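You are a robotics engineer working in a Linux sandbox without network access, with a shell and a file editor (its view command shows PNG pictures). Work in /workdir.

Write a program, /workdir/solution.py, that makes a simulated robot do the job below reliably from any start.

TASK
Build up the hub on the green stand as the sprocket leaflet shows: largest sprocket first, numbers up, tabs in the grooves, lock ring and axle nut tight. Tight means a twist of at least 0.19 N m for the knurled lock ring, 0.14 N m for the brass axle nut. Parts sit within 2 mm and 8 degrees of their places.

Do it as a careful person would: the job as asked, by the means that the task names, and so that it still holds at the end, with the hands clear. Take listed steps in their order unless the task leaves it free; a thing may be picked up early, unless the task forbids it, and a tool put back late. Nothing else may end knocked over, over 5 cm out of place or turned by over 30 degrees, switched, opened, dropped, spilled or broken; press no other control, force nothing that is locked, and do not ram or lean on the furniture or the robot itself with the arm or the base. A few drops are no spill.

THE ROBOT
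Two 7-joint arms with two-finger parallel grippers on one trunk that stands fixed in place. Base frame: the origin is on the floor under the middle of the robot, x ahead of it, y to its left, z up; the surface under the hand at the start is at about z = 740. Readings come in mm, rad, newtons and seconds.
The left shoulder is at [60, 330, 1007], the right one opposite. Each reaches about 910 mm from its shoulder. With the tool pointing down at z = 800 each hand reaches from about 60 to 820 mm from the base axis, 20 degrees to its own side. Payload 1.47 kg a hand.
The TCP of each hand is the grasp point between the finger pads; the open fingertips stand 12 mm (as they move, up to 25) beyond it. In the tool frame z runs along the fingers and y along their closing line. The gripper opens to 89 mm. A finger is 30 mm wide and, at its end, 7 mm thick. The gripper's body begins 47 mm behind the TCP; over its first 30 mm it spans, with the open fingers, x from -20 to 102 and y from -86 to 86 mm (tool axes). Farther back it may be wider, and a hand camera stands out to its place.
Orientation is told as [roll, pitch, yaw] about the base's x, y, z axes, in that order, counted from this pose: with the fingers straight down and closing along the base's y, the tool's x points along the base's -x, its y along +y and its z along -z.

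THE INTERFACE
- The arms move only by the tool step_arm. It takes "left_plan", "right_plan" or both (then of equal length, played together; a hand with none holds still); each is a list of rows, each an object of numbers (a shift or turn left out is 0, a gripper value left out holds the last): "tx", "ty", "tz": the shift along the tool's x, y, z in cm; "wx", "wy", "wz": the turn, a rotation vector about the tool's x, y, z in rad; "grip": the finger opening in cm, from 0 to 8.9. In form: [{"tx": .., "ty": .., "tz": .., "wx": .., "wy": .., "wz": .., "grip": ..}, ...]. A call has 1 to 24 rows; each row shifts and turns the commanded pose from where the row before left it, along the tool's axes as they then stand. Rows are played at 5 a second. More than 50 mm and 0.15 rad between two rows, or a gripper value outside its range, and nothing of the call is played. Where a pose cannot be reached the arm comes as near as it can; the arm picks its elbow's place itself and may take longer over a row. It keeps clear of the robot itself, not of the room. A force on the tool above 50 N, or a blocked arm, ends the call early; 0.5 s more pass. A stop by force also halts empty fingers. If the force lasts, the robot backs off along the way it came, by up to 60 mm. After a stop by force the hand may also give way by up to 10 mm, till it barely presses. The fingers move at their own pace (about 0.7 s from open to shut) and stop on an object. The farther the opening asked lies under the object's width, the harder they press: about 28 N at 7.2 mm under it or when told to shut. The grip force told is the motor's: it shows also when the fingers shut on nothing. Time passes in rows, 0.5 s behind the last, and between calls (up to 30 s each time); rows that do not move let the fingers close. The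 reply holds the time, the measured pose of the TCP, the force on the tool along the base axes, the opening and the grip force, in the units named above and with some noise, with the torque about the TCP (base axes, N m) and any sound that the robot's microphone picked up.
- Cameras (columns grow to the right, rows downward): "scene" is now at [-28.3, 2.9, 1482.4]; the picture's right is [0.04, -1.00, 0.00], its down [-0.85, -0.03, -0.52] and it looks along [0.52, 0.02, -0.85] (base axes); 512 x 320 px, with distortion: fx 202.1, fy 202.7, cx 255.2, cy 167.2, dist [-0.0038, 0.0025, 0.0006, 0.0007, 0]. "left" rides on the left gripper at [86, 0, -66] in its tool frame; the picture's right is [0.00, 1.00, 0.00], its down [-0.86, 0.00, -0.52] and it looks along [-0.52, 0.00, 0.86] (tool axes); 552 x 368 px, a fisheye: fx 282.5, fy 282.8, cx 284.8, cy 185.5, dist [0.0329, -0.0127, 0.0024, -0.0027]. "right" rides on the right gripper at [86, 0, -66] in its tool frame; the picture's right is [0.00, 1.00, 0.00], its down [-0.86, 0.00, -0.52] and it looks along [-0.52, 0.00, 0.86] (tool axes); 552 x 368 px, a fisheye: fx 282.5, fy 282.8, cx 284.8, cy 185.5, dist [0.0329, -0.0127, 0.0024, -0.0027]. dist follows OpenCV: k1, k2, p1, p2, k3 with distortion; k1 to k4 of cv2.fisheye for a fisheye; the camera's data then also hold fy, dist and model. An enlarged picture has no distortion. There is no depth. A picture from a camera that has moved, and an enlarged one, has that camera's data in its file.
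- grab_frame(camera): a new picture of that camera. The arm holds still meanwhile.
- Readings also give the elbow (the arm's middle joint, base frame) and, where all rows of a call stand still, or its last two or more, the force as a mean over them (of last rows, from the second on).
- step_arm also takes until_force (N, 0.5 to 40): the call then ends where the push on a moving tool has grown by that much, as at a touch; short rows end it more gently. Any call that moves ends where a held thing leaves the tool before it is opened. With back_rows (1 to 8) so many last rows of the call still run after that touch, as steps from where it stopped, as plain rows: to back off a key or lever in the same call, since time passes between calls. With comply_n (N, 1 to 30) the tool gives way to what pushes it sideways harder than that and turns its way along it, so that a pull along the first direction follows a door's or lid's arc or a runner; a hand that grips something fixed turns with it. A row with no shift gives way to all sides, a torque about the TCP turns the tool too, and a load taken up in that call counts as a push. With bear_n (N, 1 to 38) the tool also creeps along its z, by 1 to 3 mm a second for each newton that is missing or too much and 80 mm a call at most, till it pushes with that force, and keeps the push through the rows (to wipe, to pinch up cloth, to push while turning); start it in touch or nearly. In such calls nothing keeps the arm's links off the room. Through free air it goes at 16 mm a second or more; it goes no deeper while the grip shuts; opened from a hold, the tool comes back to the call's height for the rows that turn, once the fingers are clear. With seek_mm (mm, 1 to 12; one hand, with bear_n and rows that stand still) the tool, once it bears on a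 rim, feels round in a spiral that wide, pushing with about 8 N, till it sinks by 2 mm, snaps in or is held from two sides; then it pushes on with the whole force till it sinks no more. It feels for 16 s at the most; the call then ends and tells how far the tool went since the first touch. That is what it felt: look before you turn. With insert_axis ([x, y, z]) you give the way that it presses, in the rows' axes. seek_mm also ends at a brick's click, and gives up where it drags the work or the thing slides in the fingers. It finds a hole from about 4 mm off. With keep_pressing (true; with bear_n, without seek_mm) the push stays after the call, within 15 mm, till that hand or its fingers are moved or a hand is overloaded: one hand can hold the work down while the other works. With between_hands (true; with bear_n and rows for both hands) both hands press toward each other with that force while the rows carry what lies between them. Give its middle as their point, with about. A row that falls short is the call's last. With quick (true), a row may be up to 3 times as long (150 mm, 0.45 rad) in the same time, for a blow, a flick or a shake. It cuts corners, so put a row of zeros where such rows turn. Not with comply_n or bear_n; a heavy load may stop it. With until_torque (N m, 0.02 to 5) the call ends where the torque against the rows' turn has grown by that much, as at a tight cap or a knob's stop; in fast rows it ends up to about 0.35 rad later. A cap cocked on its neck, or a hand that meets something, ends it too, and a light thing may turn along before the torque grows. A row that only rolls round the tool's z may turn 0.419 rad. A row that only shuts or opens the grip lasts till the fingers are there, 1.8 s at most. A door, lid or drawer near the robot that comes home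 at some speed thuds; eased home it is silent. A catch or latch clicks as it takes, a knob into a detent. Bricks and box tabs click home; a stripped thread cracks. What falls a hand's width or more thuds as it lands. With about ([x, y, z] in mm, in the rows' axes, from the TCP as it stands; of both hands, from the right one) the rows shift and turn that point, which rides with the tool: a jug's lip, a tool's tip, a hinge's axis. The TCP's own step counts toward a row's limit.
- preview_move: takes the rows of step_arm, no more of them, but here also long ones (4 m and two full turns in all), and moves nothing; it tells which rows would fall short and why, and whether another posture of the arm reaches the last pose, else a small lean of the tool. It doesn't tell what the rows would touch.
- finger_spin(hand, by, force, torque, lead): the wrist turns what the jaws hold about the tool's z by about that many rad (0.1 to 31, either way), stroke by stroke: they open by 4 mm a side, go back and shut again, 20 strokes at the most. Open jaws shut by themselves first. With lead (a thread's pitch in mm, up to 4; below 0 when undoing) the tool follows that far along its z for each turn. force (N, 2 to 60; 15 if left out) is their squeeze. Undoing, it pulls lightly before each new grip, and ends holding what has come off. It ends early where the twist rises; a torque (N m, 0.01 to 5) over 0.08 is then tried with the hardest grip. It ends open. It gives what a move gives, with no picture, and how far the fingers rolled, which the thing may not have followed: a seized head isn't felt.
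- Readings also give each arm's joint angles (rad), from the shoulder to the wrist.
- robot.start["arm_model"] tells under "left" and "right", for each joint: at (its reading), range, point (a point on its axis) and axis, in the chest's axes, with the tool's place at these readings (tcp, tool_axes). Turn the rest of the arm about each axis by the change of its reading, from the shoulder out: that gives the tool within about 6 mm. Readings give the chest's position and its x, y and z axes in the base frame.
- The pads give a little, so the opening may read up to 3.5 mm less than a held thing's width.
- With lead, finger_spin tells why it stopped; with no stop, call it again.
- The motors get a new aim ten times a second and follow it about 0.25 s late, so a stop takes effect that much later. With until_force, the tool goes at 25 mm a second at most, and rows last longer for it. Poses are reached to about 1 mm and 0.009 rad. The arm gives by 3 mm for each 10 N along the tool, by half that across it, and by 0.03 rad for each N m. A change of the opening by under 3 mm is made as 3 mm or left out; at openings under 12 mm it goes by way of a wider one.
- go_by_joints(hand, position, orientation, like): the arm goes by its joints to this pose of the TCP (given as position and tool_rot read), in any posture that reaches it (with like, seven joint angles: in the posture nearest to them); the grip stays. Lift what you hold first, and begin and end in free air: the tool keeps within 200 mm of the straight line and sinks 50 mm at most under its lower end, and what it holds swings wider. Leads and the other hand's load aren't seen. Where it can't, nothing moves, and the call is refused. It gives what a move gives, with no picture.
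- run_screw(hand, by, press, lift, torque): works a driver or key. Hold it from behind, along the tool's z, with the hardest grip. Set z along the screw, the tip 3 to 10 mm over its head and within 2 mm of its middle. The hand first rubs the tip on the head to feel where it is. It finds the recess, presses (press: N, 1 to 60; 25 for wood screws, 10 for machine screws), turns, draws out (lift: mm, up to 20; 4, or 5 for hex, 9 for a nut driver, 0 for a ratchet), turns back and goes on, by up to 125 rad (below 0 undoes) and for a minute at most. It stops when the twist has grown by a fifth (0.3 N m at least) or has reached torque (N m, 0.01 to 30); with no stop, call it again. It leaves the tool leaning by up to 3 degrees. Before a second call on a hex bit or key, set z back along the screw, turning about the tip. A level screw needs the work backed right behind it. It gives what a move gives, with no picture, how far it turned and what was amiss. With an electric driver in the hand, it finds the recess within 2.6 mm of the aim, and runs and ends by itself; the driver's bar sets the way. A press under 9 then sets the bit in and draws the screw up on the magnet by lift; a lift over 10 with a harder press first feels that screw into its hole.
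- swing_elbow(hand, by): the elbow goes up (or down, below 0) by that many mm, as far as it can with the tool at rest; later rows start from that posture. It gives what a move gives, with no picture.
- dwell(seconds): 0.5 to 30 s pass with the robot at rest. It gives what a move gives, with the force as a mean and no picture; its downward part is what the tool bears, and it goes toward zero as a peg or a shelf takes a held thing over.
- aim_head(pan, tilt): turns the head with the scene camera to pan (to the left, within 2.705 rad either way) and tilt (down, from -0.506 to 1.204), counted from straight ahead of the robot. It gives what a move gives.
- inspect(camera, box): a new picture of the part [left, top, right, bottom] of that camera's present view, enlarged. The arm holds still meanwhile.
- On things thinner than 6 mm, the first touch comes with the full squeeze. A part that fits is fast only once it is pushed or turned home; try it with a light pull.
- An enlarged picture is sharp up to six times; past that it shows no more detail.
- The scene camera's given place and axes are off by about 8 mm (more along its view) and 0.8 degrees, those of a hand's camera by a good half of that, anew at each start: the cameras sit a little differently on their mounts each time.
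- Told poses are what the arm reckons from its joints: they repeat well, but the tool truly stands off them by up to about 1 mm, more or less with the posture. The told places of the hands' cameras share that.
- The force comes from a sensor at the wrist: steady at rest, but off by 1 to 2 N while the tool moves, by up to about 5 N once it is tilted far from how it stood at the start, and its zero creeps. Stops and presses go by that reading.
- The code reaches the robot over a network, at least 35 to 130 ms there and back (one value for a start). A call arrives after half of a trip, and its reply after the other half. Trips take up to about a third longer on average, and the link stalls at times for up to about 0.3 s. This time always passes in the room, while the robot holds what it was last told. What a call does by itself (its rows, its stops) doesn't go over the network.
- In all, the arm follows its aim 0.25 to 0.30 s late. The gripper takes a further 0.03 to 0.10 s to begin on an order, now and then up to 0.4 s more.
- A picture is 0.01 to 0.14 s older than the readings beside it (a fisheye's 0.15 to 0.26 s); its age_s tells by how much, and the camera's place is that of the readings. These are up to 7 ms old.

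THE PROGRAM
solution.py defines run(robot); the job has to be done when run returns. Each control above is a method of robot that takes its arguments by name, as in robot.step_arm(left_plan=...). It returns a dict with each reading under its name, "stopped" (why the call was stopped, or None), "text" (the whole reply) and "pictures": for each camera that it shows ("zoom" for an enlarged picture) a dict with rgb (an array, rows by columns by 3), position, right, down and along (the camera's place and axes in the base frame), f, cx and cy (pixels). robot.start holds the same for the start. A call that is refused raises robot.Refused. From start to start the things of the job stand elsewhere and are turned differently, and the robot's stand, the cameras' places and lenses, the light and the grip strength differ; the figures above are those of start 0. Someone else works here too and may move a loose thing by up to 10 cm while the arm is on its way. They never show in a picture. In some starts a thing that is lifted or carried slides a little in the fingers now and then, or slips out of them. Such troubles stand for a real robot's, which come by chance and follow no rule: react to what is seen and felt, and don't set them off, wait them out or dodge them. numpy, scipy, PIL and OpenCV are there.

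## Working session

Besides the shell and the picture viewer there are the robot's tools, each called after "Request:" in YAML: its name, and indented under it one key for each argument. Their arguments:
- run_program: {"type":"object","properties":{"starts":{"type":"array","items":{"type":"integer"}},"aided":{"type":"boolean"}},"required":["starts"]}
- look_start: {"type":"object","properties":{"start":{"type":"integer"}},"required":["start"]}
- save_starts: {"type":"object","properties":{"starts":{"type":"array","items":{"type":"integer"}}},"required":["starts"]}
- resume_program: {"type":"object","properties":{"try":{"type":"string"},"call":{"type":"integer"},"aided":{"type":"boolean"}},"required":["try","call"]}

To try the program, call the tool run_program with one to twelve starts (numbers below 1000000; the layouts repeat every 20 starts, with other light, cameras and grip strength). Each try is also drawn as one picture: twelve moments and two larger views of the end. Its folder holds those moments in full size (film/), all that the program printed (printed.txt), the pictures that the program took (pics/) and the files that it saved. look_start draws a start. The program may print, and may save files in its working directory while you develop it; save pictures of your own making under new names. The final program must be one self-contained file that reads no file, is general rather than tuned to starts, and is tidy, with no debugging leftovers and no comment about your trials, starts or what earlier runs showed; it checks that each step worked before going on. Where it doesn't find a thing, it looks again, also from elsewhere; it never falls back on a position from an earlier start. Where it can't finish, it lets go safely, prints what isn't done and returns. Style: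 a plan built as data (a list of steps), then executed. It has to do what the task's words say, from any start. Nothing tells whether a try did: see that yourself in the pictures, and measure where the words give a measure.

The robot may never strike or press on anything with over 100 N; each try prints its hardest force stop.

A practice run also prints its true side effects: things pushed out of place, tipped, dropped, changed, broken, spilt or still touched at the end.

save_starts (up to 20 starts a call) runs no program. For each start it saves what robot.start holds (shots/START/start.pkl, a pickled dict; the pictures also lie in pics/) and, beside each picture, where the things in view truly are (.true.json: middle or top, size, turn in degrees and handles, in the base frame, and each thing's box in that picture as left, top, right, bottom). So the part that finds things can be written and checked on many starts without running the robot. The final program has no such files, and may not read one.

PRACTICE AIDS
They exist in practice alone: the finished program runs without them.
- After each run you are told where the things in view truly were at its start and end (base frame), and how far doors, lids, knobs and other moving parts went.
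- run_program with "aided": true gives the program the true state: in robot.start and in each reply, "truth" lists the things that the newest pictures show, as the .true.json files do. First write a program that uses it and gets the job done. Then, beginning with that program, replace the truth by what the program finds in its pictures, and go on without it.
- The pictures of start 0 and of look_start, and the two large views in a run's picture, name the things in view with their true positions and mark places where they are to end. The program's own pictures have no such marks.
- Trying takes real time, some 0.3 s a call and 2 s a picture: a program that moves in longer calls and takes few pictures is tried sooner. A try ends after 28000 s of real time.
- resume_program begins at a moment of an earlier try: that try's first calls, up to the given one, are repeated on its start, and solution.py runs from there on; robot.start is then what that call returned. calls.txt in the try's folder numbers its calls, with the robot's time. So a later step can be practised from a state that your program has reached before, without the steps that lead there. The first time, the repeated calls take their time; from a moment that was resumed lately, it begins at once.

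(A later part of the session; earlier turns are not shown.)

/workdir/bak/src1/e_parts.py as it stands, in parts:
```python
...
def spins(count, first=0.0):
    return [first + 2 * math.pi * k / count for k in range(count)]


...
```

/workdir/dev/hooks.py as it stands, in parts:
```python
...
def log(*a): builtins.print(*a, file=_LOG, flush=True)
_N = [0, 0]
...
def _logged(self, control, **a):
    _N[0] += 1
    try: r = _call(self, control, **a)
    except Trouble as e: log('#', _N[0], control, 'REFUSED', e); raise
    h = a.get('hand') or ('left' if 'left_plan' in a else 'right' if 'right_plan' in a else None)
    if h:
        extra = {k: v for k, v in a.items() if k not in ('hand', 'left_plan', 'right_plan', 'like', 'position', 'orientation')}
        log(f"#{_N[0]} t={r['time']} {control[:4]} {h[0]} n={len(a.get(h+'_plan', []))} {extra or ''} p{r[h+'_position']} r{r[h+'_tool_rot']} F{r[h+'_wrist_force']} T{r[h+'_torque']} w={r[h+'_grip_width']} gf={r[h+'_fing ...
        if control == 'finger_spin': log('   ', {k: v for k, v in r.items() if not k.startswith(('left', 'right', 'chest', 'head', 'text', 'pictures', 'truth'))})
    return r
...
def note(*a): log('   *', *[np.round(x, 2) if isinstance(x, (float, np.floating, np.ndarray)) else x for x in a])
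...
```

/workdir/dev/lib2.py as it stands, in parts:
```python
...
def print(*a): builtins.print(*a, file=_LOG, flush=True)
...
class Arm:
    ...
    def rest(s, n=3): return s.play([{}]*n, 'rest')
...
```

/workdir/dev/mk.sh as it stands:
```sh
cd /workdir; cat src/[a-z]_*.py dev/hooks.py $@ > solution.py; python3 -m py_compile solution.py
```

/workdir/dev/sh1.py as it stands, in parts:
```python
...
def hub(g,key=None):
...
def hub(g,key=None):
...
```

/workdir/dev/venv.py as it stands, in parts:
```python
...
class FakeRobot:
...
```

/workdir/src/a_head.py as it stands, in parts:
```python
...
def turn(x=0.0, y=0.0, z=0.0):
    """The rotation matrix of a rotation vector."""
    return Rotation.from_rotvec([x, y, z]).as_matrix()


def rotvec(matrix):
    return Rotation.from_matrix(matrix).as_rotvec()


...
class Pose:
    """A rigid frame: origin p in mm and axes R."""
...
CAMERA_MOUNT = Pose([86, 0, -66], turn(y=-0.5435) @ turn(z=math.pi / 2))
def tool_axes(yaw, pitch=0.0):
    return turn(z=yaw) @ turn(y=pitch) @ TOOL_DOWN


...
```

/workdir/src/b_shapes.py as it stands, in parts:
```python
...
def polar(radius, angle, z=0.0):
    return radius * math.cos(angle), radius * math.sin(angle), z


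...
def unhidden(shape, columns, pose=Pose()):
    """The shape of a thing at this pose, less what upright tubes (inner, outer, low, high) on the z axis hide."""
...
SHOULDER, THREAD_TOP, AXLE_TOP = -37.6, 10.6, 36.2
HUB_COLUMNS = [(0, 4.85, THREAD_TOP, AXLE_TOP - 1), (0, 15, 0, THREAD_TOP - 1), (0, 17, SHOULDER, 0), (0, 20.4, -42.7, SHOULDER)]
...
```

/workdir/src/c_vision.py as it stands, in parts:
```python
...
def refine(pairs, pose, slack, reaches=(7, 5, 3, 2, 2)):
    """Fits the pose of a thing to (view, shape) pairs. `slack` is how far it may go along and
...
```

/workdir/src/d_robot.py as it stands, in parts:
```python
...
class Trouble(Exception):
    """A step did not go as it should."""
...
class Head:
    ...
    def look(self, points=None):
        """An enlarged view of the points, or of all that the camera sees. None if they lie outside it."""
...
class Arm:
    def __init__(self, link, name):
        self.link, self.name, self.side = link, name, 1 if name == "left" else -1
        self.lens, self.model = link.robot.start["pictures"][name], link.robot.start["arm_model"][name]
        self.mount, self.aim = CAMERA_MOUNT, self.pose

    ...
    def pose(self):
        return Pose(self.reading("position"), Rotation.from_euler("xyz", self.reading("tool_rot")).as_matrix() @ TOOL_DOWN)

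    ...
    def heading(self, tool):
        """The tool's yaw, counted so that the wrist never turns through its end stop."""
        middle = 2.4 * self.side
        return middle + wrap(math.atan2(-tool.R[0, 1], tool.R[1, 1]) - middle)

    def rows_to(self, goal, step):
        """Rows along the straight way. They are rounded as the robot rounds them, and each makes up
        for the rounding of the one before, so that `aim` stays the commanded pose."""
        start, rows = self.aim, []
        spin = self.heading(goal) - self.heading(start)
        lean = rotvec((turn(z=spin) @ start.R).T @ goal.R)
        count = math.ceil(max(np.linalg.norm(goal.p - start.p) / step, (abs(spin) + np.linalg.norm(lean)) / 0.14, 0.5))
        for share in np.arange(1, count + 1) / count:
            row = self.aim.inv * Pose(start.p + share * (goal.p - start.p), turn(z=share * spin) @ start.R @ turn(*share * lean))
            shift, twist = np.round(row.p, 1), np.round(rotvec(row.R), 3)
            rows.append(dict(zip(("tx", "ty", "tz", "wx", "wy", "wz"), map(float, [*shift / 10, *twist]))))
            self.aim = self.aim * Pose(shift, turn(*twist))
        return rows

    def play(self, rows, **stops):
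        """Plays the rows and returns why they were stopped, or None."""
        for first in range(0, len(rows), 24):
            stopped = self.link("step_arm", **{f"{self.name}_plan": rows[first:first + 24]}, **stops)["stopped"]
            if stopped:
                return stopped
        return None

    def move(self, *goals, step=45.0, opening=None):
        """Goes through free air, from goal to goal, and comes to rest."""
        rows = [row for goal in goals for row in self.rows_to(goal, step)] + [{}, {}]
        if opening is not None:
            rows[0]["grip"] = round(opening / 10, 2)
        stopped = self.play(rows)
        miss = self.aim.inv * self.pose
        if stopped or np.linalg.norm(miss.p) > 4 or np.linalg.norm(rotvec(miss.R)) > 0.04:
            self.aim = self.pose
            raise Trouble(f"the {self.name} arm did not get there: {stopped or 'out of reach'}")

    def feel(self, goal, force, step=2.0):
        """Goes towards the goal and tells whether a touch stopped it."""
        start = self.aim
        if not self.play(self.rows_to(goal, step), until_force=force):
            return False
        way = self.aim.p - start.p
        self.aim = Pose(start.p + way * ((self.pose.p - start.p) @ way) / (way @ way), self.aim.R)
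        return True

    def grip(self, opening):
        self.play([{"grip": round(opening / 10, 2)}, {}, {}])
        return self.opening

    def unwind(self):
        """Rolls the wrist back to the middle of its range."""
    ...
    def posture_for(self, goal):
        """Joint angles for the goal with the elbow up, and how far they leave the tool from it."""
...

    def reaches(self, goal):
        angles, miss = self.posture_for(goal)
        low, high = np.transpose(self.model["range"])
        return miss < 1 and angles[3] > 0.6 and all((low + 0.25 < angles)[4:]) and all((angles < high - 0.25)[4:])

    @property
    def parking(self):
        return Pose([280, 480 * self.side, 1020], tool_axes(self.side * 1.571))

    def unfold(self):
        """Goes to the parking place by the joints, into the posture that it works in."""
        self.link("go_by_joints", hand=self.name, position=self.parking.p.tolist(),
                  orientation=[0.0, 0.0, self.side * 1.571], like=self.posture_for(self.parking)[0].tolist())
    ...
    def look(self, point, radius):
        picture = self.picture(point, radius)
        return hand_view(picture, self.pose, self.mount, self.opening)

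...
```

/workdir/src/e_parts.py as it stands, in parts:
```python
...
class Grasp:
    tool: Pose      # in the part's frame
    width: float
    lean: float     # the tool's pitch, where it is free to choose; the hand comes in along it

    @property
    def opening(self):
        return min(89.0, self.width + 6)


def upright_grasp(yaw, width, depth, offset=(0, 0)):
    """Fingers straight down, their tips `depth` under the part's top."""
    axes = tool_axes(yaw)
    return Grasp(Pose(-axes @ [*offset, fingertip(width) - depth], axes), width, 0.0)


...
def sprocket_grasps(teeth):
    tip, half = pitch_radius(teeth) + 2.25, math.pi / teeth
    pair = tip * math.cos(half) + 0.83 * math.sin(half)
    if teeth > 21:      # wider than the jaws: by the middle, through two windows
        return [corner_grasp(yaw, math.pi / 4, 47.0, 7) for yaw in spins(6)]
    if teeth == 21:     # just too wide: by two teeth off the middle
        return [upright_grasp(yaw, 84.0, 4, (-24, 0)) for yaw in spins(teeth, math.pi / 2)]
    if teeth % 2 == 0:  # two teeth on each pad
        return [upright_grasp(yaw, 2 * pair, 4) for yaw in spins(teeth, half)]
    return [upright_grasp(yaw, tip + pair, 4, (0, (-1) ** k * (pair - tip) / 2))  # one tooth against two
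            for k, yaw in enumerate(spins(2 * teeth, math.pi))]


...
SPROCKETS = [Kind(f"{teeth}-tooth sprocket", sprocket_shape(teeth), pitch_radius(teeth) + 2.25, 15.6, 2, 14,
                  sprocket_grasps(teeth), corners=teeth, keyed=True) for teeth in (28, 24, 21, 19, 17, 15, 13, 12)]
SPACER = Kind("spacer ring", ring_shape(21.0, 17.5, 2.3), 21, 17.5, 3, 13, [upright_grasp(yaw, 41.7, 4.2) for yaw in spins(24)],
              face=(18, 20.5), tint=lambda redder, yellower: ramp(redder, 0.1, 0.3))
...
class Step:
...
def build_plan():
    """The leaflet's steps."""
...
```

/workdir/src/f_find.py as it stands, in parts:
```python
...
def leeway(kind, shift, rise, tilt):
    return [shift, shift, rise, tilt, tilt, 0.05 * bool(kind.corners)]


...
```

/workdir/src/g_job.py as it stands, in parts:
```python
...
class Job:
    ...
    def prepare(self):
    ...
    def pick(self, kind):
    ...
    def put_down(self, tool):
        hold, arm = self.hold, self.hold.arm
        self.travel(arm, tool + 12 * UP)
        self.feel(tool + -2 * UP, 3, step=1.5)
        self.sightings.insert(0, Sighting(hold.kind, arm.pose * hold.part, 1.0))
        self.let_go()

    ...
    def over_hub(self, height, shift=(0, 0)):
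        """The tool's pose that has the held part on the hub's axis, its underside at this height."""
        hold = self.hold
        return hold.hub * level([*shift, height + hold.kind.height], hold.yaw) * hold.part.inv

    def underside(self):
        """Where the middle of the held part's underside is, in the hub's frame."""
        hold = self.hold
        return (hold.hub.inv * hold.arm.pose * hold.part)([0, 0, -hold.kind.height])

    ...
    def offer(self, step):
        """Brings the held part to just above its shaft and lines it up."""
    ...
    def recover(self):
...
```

View /tmp/a.png

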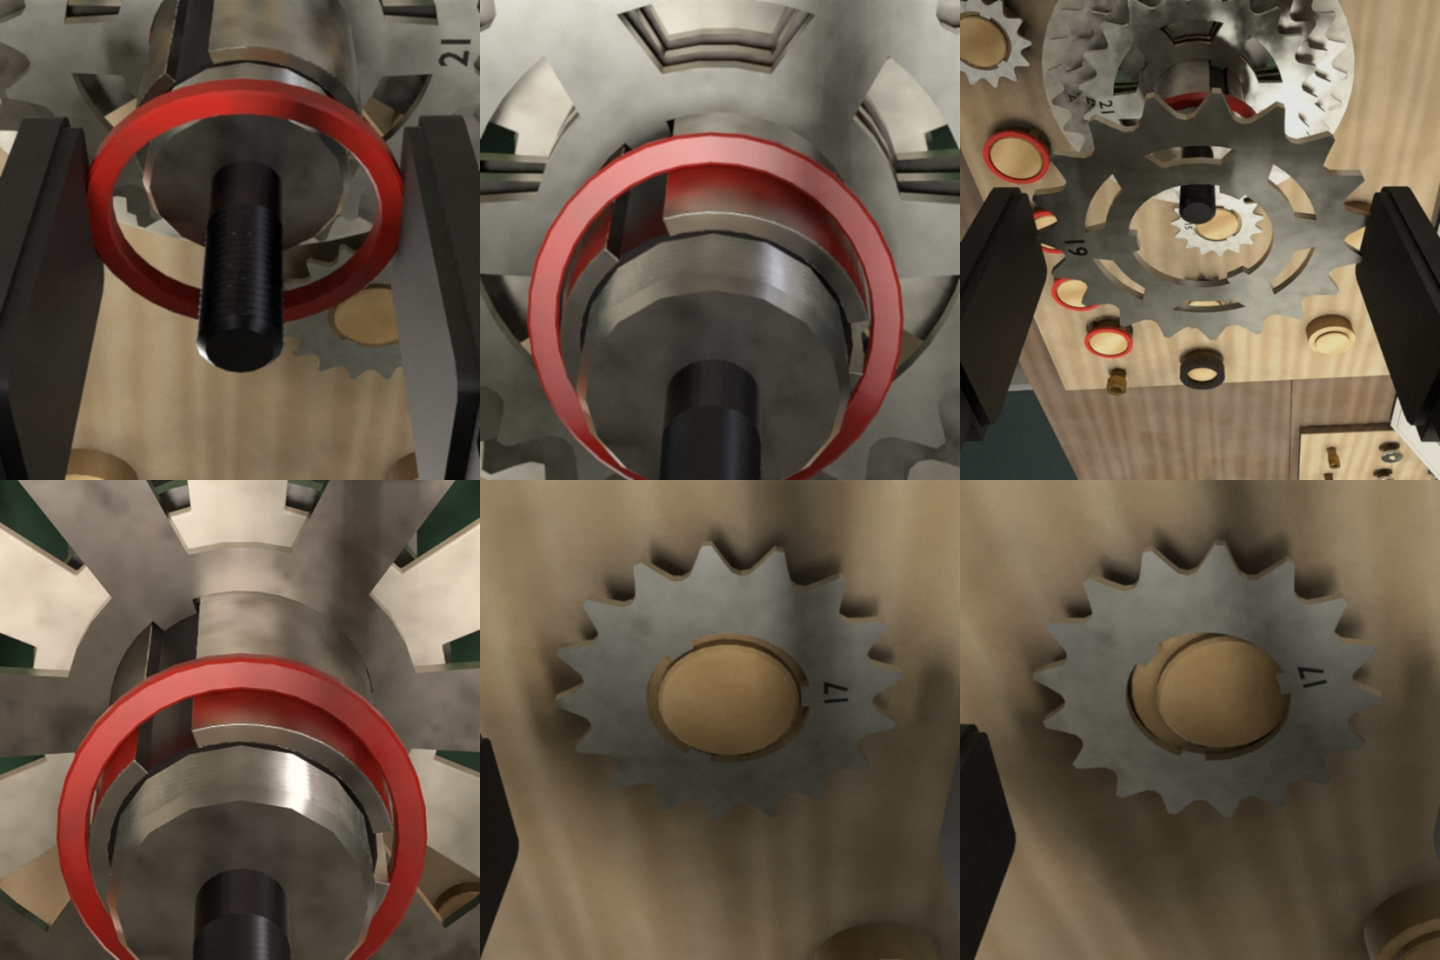

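```bash
cd /workdir && cat > /tmp/v.py <<'E'
exec(open('/workdir/dev/venv.py').read())
J=Job(FakeRobot(1),build_plan()); a=J.arms[0]
print(np.array(a.model['range']).T); print(np.array(a.model['point']))
for h in (0.5,1.0,1.57,2.2,3.0):
  for z in (803,780):
    g=Pose([252,281.5,z],tool_axes(h)); print(h,z,a.posture_for(g))
E
python3 /tmp/v.py; cat dev/t1.py; grep -h 'fall short' -r runs/0*/log.txt runs/0*/printed.txt | cut -c1-400 | sort | uniq | head -5
```

```text
[[-3.05 -2.02 -3.05 -0.05 -3.05 -1.66 -3.05]
 [ 3.05  2.06  3.05  3.16  3.05  3.11  3.05]]
[[ 60.  330.    0. ]
 [ 60.  330.    0. ]
 [ 33.6 206.7 264.5]
 [ 74.3 234.9 281.7]
 [348.7 445.7 342. ]
 [348.7 445.7 342. ]
 [406.  495.6 245. ]]
0.5 803 (array([ 0.42, -0.77, -0.3 ,  3.17, -0.31,  0.74, -2.21]), np.float64(4.3285689917650587e-13))
0.5 780 (array([ 0.41, -0.62, -0.3 ,  3.19, -0.32,  0.57, -2.21]), np.float64(3.9421987149578953e-13))
1.0 803 (array([ 0.42, -0.77, -0.3 ,  3.17, -0.31,  0.74, -1.71]), np.float64(1.9367932121831636e-13))
1.0 780 (array([ 0.41, -0.62, -0.3 ,  3.19, -0.32,  0.57, -1.71]), np.float64(3.4203829637196266e-13))
1.57 803 (array([ 0.42, -0.77, -0.3 ,  3.17, -0.31,  0.74, -1.14]), np.float64(4.360909276875804e-13))
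1.57 780 (array([ 0.41, -0.62, -0.3 ,  3.19, -0.32,  0.57, -1.14]), np.float64(2.4856349679942657e-13))
2.2 803 (array([ 0.42, -0.77, -0.3 ,  3.17, -0.31,  0.74, -0.51]), np.float64(2.221139672734455e-13))
2.2 780 (array([ 0.41, -0.62, -0.3 ,  3.19, -0.32,  0.57, -0.51]), np.float64(4.3392415300513924e-13))
3.0 803 (array([ 0.42, -0.77, -0.3 ,  3.17, -0.31,  0.74,  0.29]), np.float64(3.265628938213337e-13))
3.0 780 (array([ 0.41, -0.62, -0.3 ,  3.19, -0.32,  0.57,  0.29]), np.float64(2.802870345933563e-13))
def run(robot):
    J = Job(robot, build_plan()); J.prepare()
    a = J.arms[0]
    for goal in (Pose([620, 60, 780], tool_axes(1.57)), Pose([950, 60, 780], tool_axes(1.57))):
        r = a.aim.inv * goal
        try: log({k: v for k, v in robot.preview_move(left_plan=[dict(zip(("tx", "ty", "tz", "wx", "wy", "wz"), map(float, [*r.p / 10, *rotvec(r.R)])))]).items()})
        except Exception as e: log(e)
    J.done = 16
    for step in J.plan[16:]:
        note("=====", J.done, step.kind.name)
        try:
            J.pick(step.kind); (J.screw_on if step.torque else J.slide_on)(step); J.check(step)
        except Trouble as t: note(t)
        J.done += 1
{'stopped': None, 'text': 'left hand would fall short: row 1 (row 1: the arm is stretched; short by 230.0 mm and 0.0 rad; no clear posture reaches the last pose from here)', 'left hand would fall short': 'row 1 (row 1: the arm is stretched; short by 230.0 mm and 0.0 rad; no clear posture reaches the last pose from here)', 'truth': [{'name': 'spoke guard', 'centre': [518.0, 270.0, 762.0], 'size': [
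```

View /workdir/runs/026_start1/film.png

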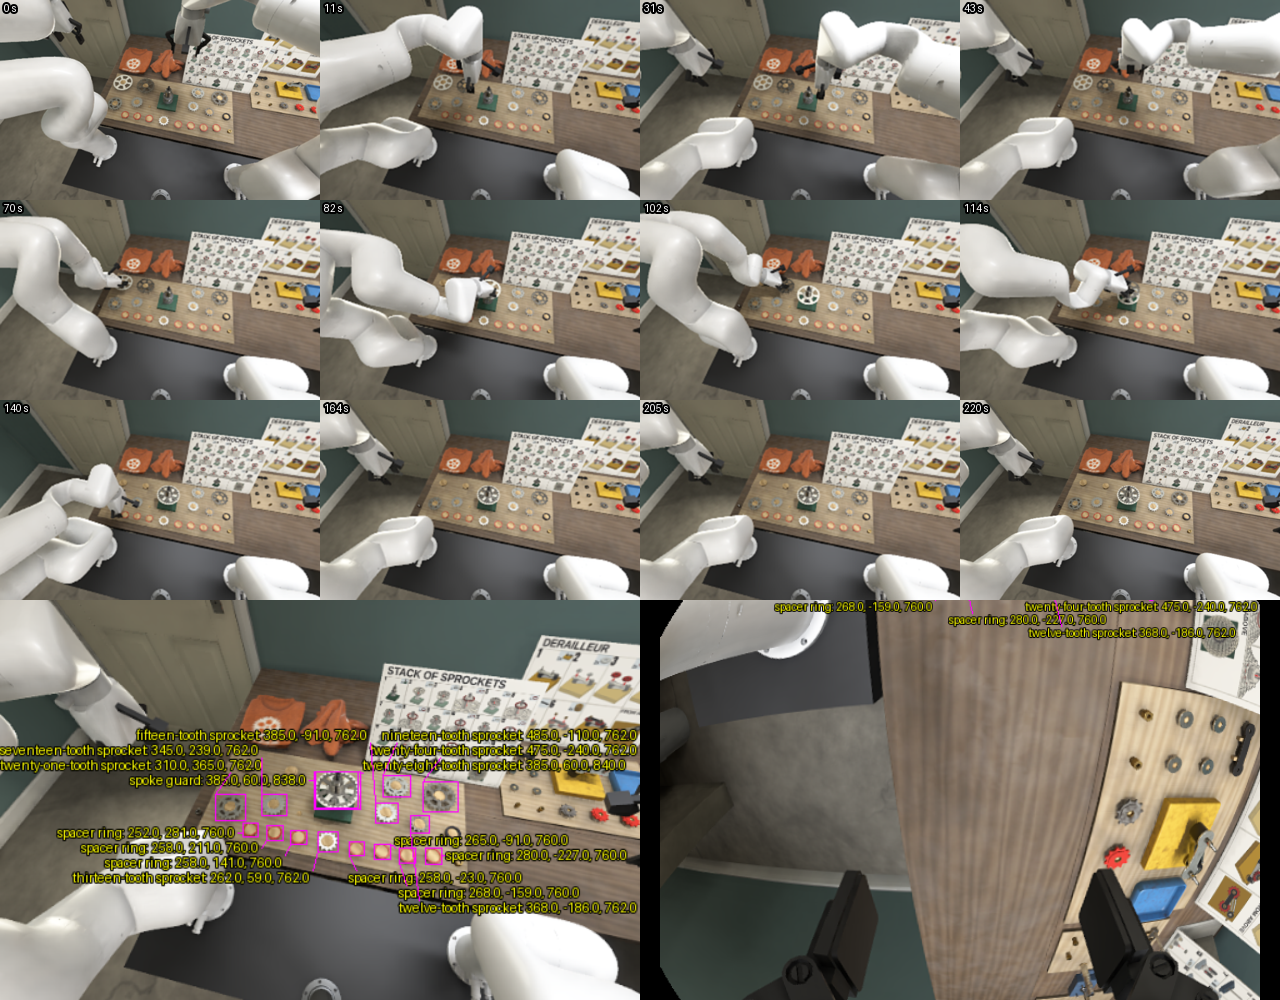

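```bash
cd /workdir && cat > /tmp/v.py <<'E'
exec(open('/workdir/dev/venv.py').read())
import json
for s in range(20):
    t=json.load(open(glob.glob(f'shots/{s}/pics/*scene.true.json')[0])); t=t if isinstance(t,list) else t.get('things',t)
    g=[x for x in t if x['name']=='spoke guard'][0]; c=np.array(g.get('centre') or g['middle']); d=c[:2]-[518,270]
    J=Job(FakeRobot(s),build_plan()); out=[]
    for nm,p,z in [('sp1',(302,181),780),('sp2',(308,111),780),('21',(360,265),775),('sp6',(318,-259),780),('sp7',(330,-327),780),('nut',(325,-392),785),('lock',(408,-378),785)]:
        q=np.add(p,d); a=J.arms[0 if q[1]>0 else 1]; e=a.posture_for(Pose([*q,z],tool_axes(a.side*1.57)))[0][3]
        if e>3.0: out.append(f'{nm}:{e:.3f}')
    print(s,d,out)
E
python3 /tmp/v.py
```

```text
0 [0. 0.] []
1 [-50. 100.] ['sp1:3.187', 'sp2:3.078', '21:3.010', 'sp7:3.038', 'nut:3.117']
2 [ 0. 50.] []
3 [50.  0.] []
4 [100. 100.] []
5 [  0. -50.] []
6 [ 50. -50.] []
7 [ 0. 50.] []
8 [  0. 100.] ['sp1:3.025']
9 [-50.  50.] ['sp1:3.127', '21:3.016', 'sp6:3.048', 'sp7:3.095', 'nut:3.128']
10 [-50.   0.] ['sp1:3.038', 'sp6:3.116', 'sp7:3.115', 'nut:3.100']
11 [100.  50.] []
12 [100. -50.] []
13 [-50.  50.] ['sp1:3.127', '21:3.016', 'sp6:3.047', 'sp7:3.094', 'nut:3.127']
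14 [-50.  50.] ['sp1:3.127', '21:3.015', 'sp6:3.047', 'sp7:3.094', 'nut:3.127']
15 [100.   0.] []
16 [0. 0.] []
17 [-50.   0.] ['sp1:3.037', 'sp6:3.115', 'sp7:3.114', 'nut:3.099']
18 [0. 0.] []
19 [100.   0.] []
```

```bash
cd /workdir && cp -r src bak/src2 && python3 - <<'E'
import re
p='src/d_robot.py'; s=open(p).read()
old=s[s.index("    def rows_to("):s.index("    def play(")]
new='''    def rows_through(self, goals, step, swing=0.14):
        """Rows along the straight ways from goal to goal, and the pose that they command. They are
        rounded as the robot rounds them, and each makes up for the rounding of the one before."""
        aim, rows = self.aim, []
        for goal in goals:
            start = aim
            spin = self.heading(goal) - self.heading(start)
            lean = rotvec((turn(z=spin) @ start.R).T @ goal.R)
            count = math.ceil(max(np.linalg.norm(goal.p - start.p) / step, (abs(spin) + np.linalg.norm(lean)) / swing, 0.5))
            for share in np.arange(1, count + 1) / count:
                row = aim.inv * Pose(start.p + share * (goal.p - start.p), turn(z=share * spin) @ start.R @ turn(*share * lean))
                shift, twist = np.round(row.p, 1), np.round(rotvec(row.R), 3)
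                rows.append(dict(zip(("tx", "ty", "tz", "wx", "wy", "wz"), map(float, [*shift / 10, *twist]))))
                aim = aim * Pose(shift, turn(*twist))
        return rows, aim

'''
s=s.replace(old,new)
old=s[s.index("    def move("):s.index("    def grip(")]
new='''    def move(self, *goals, step=45.0, opening=None):
        """Goes through free air, from goal to goal, and comes to rest. The poses reached scatter
        about the commanded ones, so their running mean keeps `aim` true."""
        rows, self.aim = self.rows_through(goals, step)
        if opening is not None:
            rows[0]["grip"] = round(opening / 10, 2)
        stopped = self.play(rows + [{}, {}])
        miss = self.aim.inv * self.pose
        if stopped or np.linalg.norm(miss.p) > 5 or np.linalg.norm(rotvec(miss.R)) > 0.04:
            self.aim, self.rests = self.pose, 1
            raise Trouble(f"the {self.name} arm did not get there: {stopped or 'out of reach'}")
        self.rests = min(self.rests + 1, 4)
        self.aim = self.aim * Pose(miss.p / self.rests, turn(*rotvec(miss.R) / self.rests))

    def feel(self, goal, force, step=2.0):
        """Goes towards the goal and tells whether a touch stopped it."""
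        start = self.aim
        rows, self.aim = self.rows_through([goal], step)
        if not self.play(rows, until_force=force):
            return False
        way = self.aim.p - start.p
        self.aim, self.rests = Pose(start.p + way * ((self.pose.p - start.p) @ way) / (way @ way), self.aim.R), 1
        return True

'''
s=s.replace(old,new)
s=s.replace("self.mount, self.aim = CAMERA_MOUNT, self.pose","self.mount, self.aim, self.rests = CAMERA_MOUNT, self.pose, 1")
old=s[s.index("    def reaches("):s.index("    @property\n    def parking")]
new='''    def reaches(self, goal):
        """Whether the arm gets to the goal in its working posture, away from the wrist's end stops."""
        angles, miss = self.posture_for(goal)
        low, high = np.transpose(self.model["range"])
        return miss < 1 and 0.6 < angles[3] < high[3] - 0.015 and all(((low + 0.25 < angles) & (angles < high - 0.25))[4:])

    def follows(self, *goals):
        """Whether the robot's own preview finds the way through the goals in reach."""
        reply = self.link("preview_move", **{f"{self.name}_plan": self.rows_through(goals, 200, 0.8)[0]})
        return "fall short" not in reply["text"]

'''
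s=s.replace(old,new)
open(p,'w').write(s)
p='src/e_parts.py'; s=open(p).read()
s=s.replace("upright_grasp(yaw, 84.0, 4,","upright_grasp(yaw, 84.0, 5.5,").replace("upright_grasp(yaw, 2 * pair, 4)","upright_grasp(yaw, 2 * pair, 5.5)").replace("tip + pair, 4,","tip + pair, 5.5,")
open(p,'w').write(s)
p='dev/hooks.py'; s=open(p).read()
s=s.replace("{(r['stopped'] or '')[:110]}","{(r['stopped'] or '').replace('the force on the tool changed by as much as was asked; the commanded pose now lies on the row','F').replace(' hand)',')').replace('stopped in row','STOP')[:400].split(chr(39)+'s line')[0]}")
s=s.replace("    if h:\n","    if control == 'preview_move': log('#', _N[0], r['text'][:300])\n    elif h:\n")
open(p,'w').write(s)
E
cat > dev/t3.py <<'E'
def run(robot):
    J = Job(robot, build_plan()); J.prepare()
    for kind in (SPACER, SPROCKETS[2], SPROCKETS[3], SPROCKETS[1]):
      try:
        note("=====", kind.name)
        J.pick(kind); J.offer(Step(kind, 0.0, -20))
        hold = J.hold; arm = hold.arm
        arm.move(J.over_hub(THREAD_TOP + 3))
        note('boss', J.feel(J.over_hub(4), 3, 1.5), J.underside())
        face = arm.heading(arm.aim) + math.pi - hold.hub.yaw
        dirs = spins(3, hold.yaw + math.pi) if kind.keyed else [face, face + math.pi, face + math.pi/2, face - math.pi/2]
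        for force, step in ((2, 0.5), (1.2, 0.3)):
            pts = []
            for a in dirs:
                u = np.array(polar(1, a)[:2])
                arm.move(J.over_hub(4))
                t = J.feel(J.over_hub(4, 4.5 * u), force, step)
                pts.append(J.underside()[:2] @ u); note('probe', force, u, t, J.underside(), pts[-1])
            A = np.array([[math.cos(a), math.sin(a), 1] for a in dirs]); c = np.linalg.lstsq(A, pts, rcond=None)[0]; note('centre, play', c)
        c = c[:2]
        ex, ey = np.array(polar(1, face)[:2]), np.array(polar(1, face + math.pi / 2)[:2])
        def tilt():
            p = arm.pose * hold.part; v = arm.look(p.p, max(kind.radius + 8, 28)); sh = unhidden(kind.shape, HUB_COLUMNS, hold.hub.inv * p)
            q, s = refine([(v, sh)], p, leeway(kind, 2, 1, 0.1)); ch = arm.pose.inv * q
            note('   swing', ch.p - hold.part.p, rotvec(ch.R @ hold.part.R.T) * 57.3, s)
        offs = [(0, 0), (0, 1.0), (0, -1.0), (0.5, 0), (-0.5, 0), (0.8, 0), (-0.8, 0)] + ([] if kind.keyed else [(1.1, 0), (-1.1, 0), (1.5, 0), (-1.5, 0)])
        for dx, dy in offs:
            sh = c + dx * ex + dy * ey
            here = J.underside(); arm.move(J.over_hub(2, here[:2])); arm.move(J.over_hub(2, sh)); d0 = J.underside()[:2] - c
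            t = J.feel(J.over_hub(-2.5, sh), 1.2, 0.4); u = J.underside(); d = u[:2] - c
            note('try', (dx, dy), t, 'from', np.array([d0 @ ex, d0 @ ey]), 'to', np.array([d @ ex, d @ ey]), 'z', u[2]); tilt()
        here = J.underside(); arm.move(J.over_hub(2, here[:2])); arm.move(J.over_hub(4, c)); arm.move(J.over_hub(AXLE_TOP + 8, c), step=8)
        J.put_down(hold.origin * hold.part.inv)
      except Trouble as e:
        note('TROUBLE', e); J.recover()
E
sh dev/mk.sh dev/t3.py
```

```text
(no output)
```

Request:
run_program:
  starts: [0,3]
  aided: true

```text
start 0: the program ran to its end; ended at 469 s after 318 calls; force stops 0; side effects: none; picture: runs/027_start0/film.png
truly, at the start (base frame, mm): spoke guard middle [518.0, 270.0, 762.0], turned -90.0 degrees; twenty-eight-tooth sprocket middle [522.0, 120.0, 762.0], turned -90.0 degrees; spacer ring middle [302.0, 181.0, 760.0], turned -90.0 degrees; twenty-four-tooth sprocket middle [525.0, -340.0, 762.0], turned -90.0 degrees; spacer ring middle [308.0, 111.0, 760.0], turned -90.0 degrees; twenty-one-tooth sprocket middle [360.0, 265.0, 762.0], turned -90.0 degrees; spacer ring middle [308.0, 41.0, 760.0], turned -90.0 degrees; nineteen-tooth sprocket middle [535.0, -210.0, 762.0], turned -90.0 degrees; spacer ring middle [308.0, -123.0, 760.0], turned -90.0 degrees; seventeen-tooth sprocket middle [395.0, 139.0, 762.0], turned -90.0 degrees; spacer ring middle [315.0, -191.0, 760.0], turned -90.0 degrees; fifteen-tooth sprocket middle [435.0, -191.0, 762.0], turned -90.0 degrees; spacer ring middle [318.0, -259.0, 760.0], turned -90.0 degrees; thirteen-tooth sprocket middle [312.0, -41.0, 762.0], turned -90.0 degrees; spacer ring middle [330.0, -327.0, 760.0], turned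 -90.0 degrees; twelve-tooth sprocket middle [418.0, -286.0, 762.0], turned -90.0 degrees
truly, at the end (base frame, mm): spoke guard middle [518.0, 270.0, 762.0], turned -90.0 degrees; twenty-eight-tooth sprocket middle [522.0, 120.0, 762.0], turned -90.0 degrees; spacer ring middle [303.0, 181.0, 760.0], turned -90.0 degrees; twenty-four-tooth sprocket middle [526.0, -339.0, 762.0], turned -89.0 degrees; spacer ring middle [308.0, 112.0, 760.0], turned -90.0 degrees; twenty-one-tooth sprocket middle [360.0, 266.0, 762.0], turned -90.0 degrees; spacer ring middle [308.0, 42.0, 760.0], turned -90.0 degrees; nineteen-tooth sprocket middle [535.0, -209.0, 762.0], turned -90.0 degrees; spacer ring middle [308.0, -122.0, 760.0], turned -90.0 degrees; seventeen-tooth sprocket middle [395.0, 139.0, 762.0], turned -90.0 degrees; spacer ring middle [315.0, -190.0, 760.0], turned -90.0 degrees; fifteen-tooth sprocket middle [435.0, -191.0, 762.0], turned -90.0 degrees; spacer ring middle [318.0, -258.0, 760.0], turned -90.0 degrees; thirteen-tooth sprocket middle [312.0, -41.0, 762.0], turned -90.0 degrees; spacer ring middle [330.0, -326.0, 760.0], turned -90.0 degrees; twelve-tooth sprocket middle [418.0, -286.0, 762.0], turned -90.0 degrees

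start 3: the program ran to its end; ended at 505 s after 318 calls; force stops 0; side effects: none; picture: runs/027_start3/film.png
truly, at the start (base frame, mm): spoke guard middle [568.0, 270.0, 762.0], turned -90.0 degrees; twenty-eight-tooth sprocket middle [572.0, 120.0, 762.0], turned -90.0 degrees; spacer ring middle [352.0, 181.0, 760.0], turned -90.0 degrees; twenty-four-tooth sprocket middle [575.0, -340.0, 762.0], turned -90.0 degrees; spacer ring middle [358.0, 111.0, 760.0], turned -90.0 degrees; twenty-one-tooth sprocket middle [410.0, 265.0, 762.0], turned -90.0 degrees; spacer ring middle [358.0, 41.0, 760.0], turned -90.0 degrees; nineteen-tooth sprocket middle [585.0, -210.0, 762.0], turned -90.0 degrees; spacer ring middle [358.0, -123.0, 760.0], turned -90.0 degrees; seventeen-tooth sprocket middle [445.0, 139.0, 762.0], turned -90.0 degrees; spacer ring middle [365.0, -190.0, 760.0], turned -90.0 degrees; fifteen-tooth sprocket middle [485.0, -191.0, 762.0], turned -90.0 degrees; spacer ring middle [368.0, -258.0, 760.0], turned -90.0 degrees; thirteen-tooth sprocket middle [362.0, -41.0, 762.0], turned -90.0 degrees; spacer ring middle [380.0, -326.0, 760.0], turned -90.0 degrees; twelve-tooth sprocket middle [468.0, -286.0, 762.0], turned -90.0 degrees
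truly, at the end (base frame, mm): spoke guard middle [568.0, 270.0, 762.0], turned -90.0 degrees; twenty-eight-tooth sprocket middle [572.0, 120.0, 762.0], turned -90.0 degrees; spacer ring middle [352.0, 181.0, 760.0], turned -90.0 degrees; twenty-four-tooth sprocket middle [575.0, -339.0, 762.0], turned -90.0 degrees; spacer ring middle [358.0, 112.0, 760.0], turned -90.0 degrees; twenty-one-tooth sprocket middle [409.0, 268.0, 763.0], turned -90.0 degrees; spacer ring middle [358.0, 42.0, 760.0], turned -90.0 degrees; nineteen-tooth sprocket middle [585.0, -209.0, 762.0], turned -90.0 degrees; spacer ring middle [358.0, -122.0, 760.0], turned -90.0 degrees; seventeen-tooth sprocket middle [445.0, 139.0, 762.0], turned -90.0 degrees; spacer ring middle [365.0, -190.0, 760.0], turned -90.0 degrees; fifteen-tooth sprocket middle [485.0, -191.0, 762.0], turned -90.0 degrees; spacer ring middle [368.0, -258.0, 760.0], turned -90.0 degrees; thirteen-tooth sprocket middle [362.0, -41.0, 762.0], turned -90.0 degrees; spacer ring middle [380.0, -326.0, 760.0], turned -90.0 degrees; twelve-tooth sprocket middle [468.0, -286.0, 762.0], turned -90.0 degrees
```

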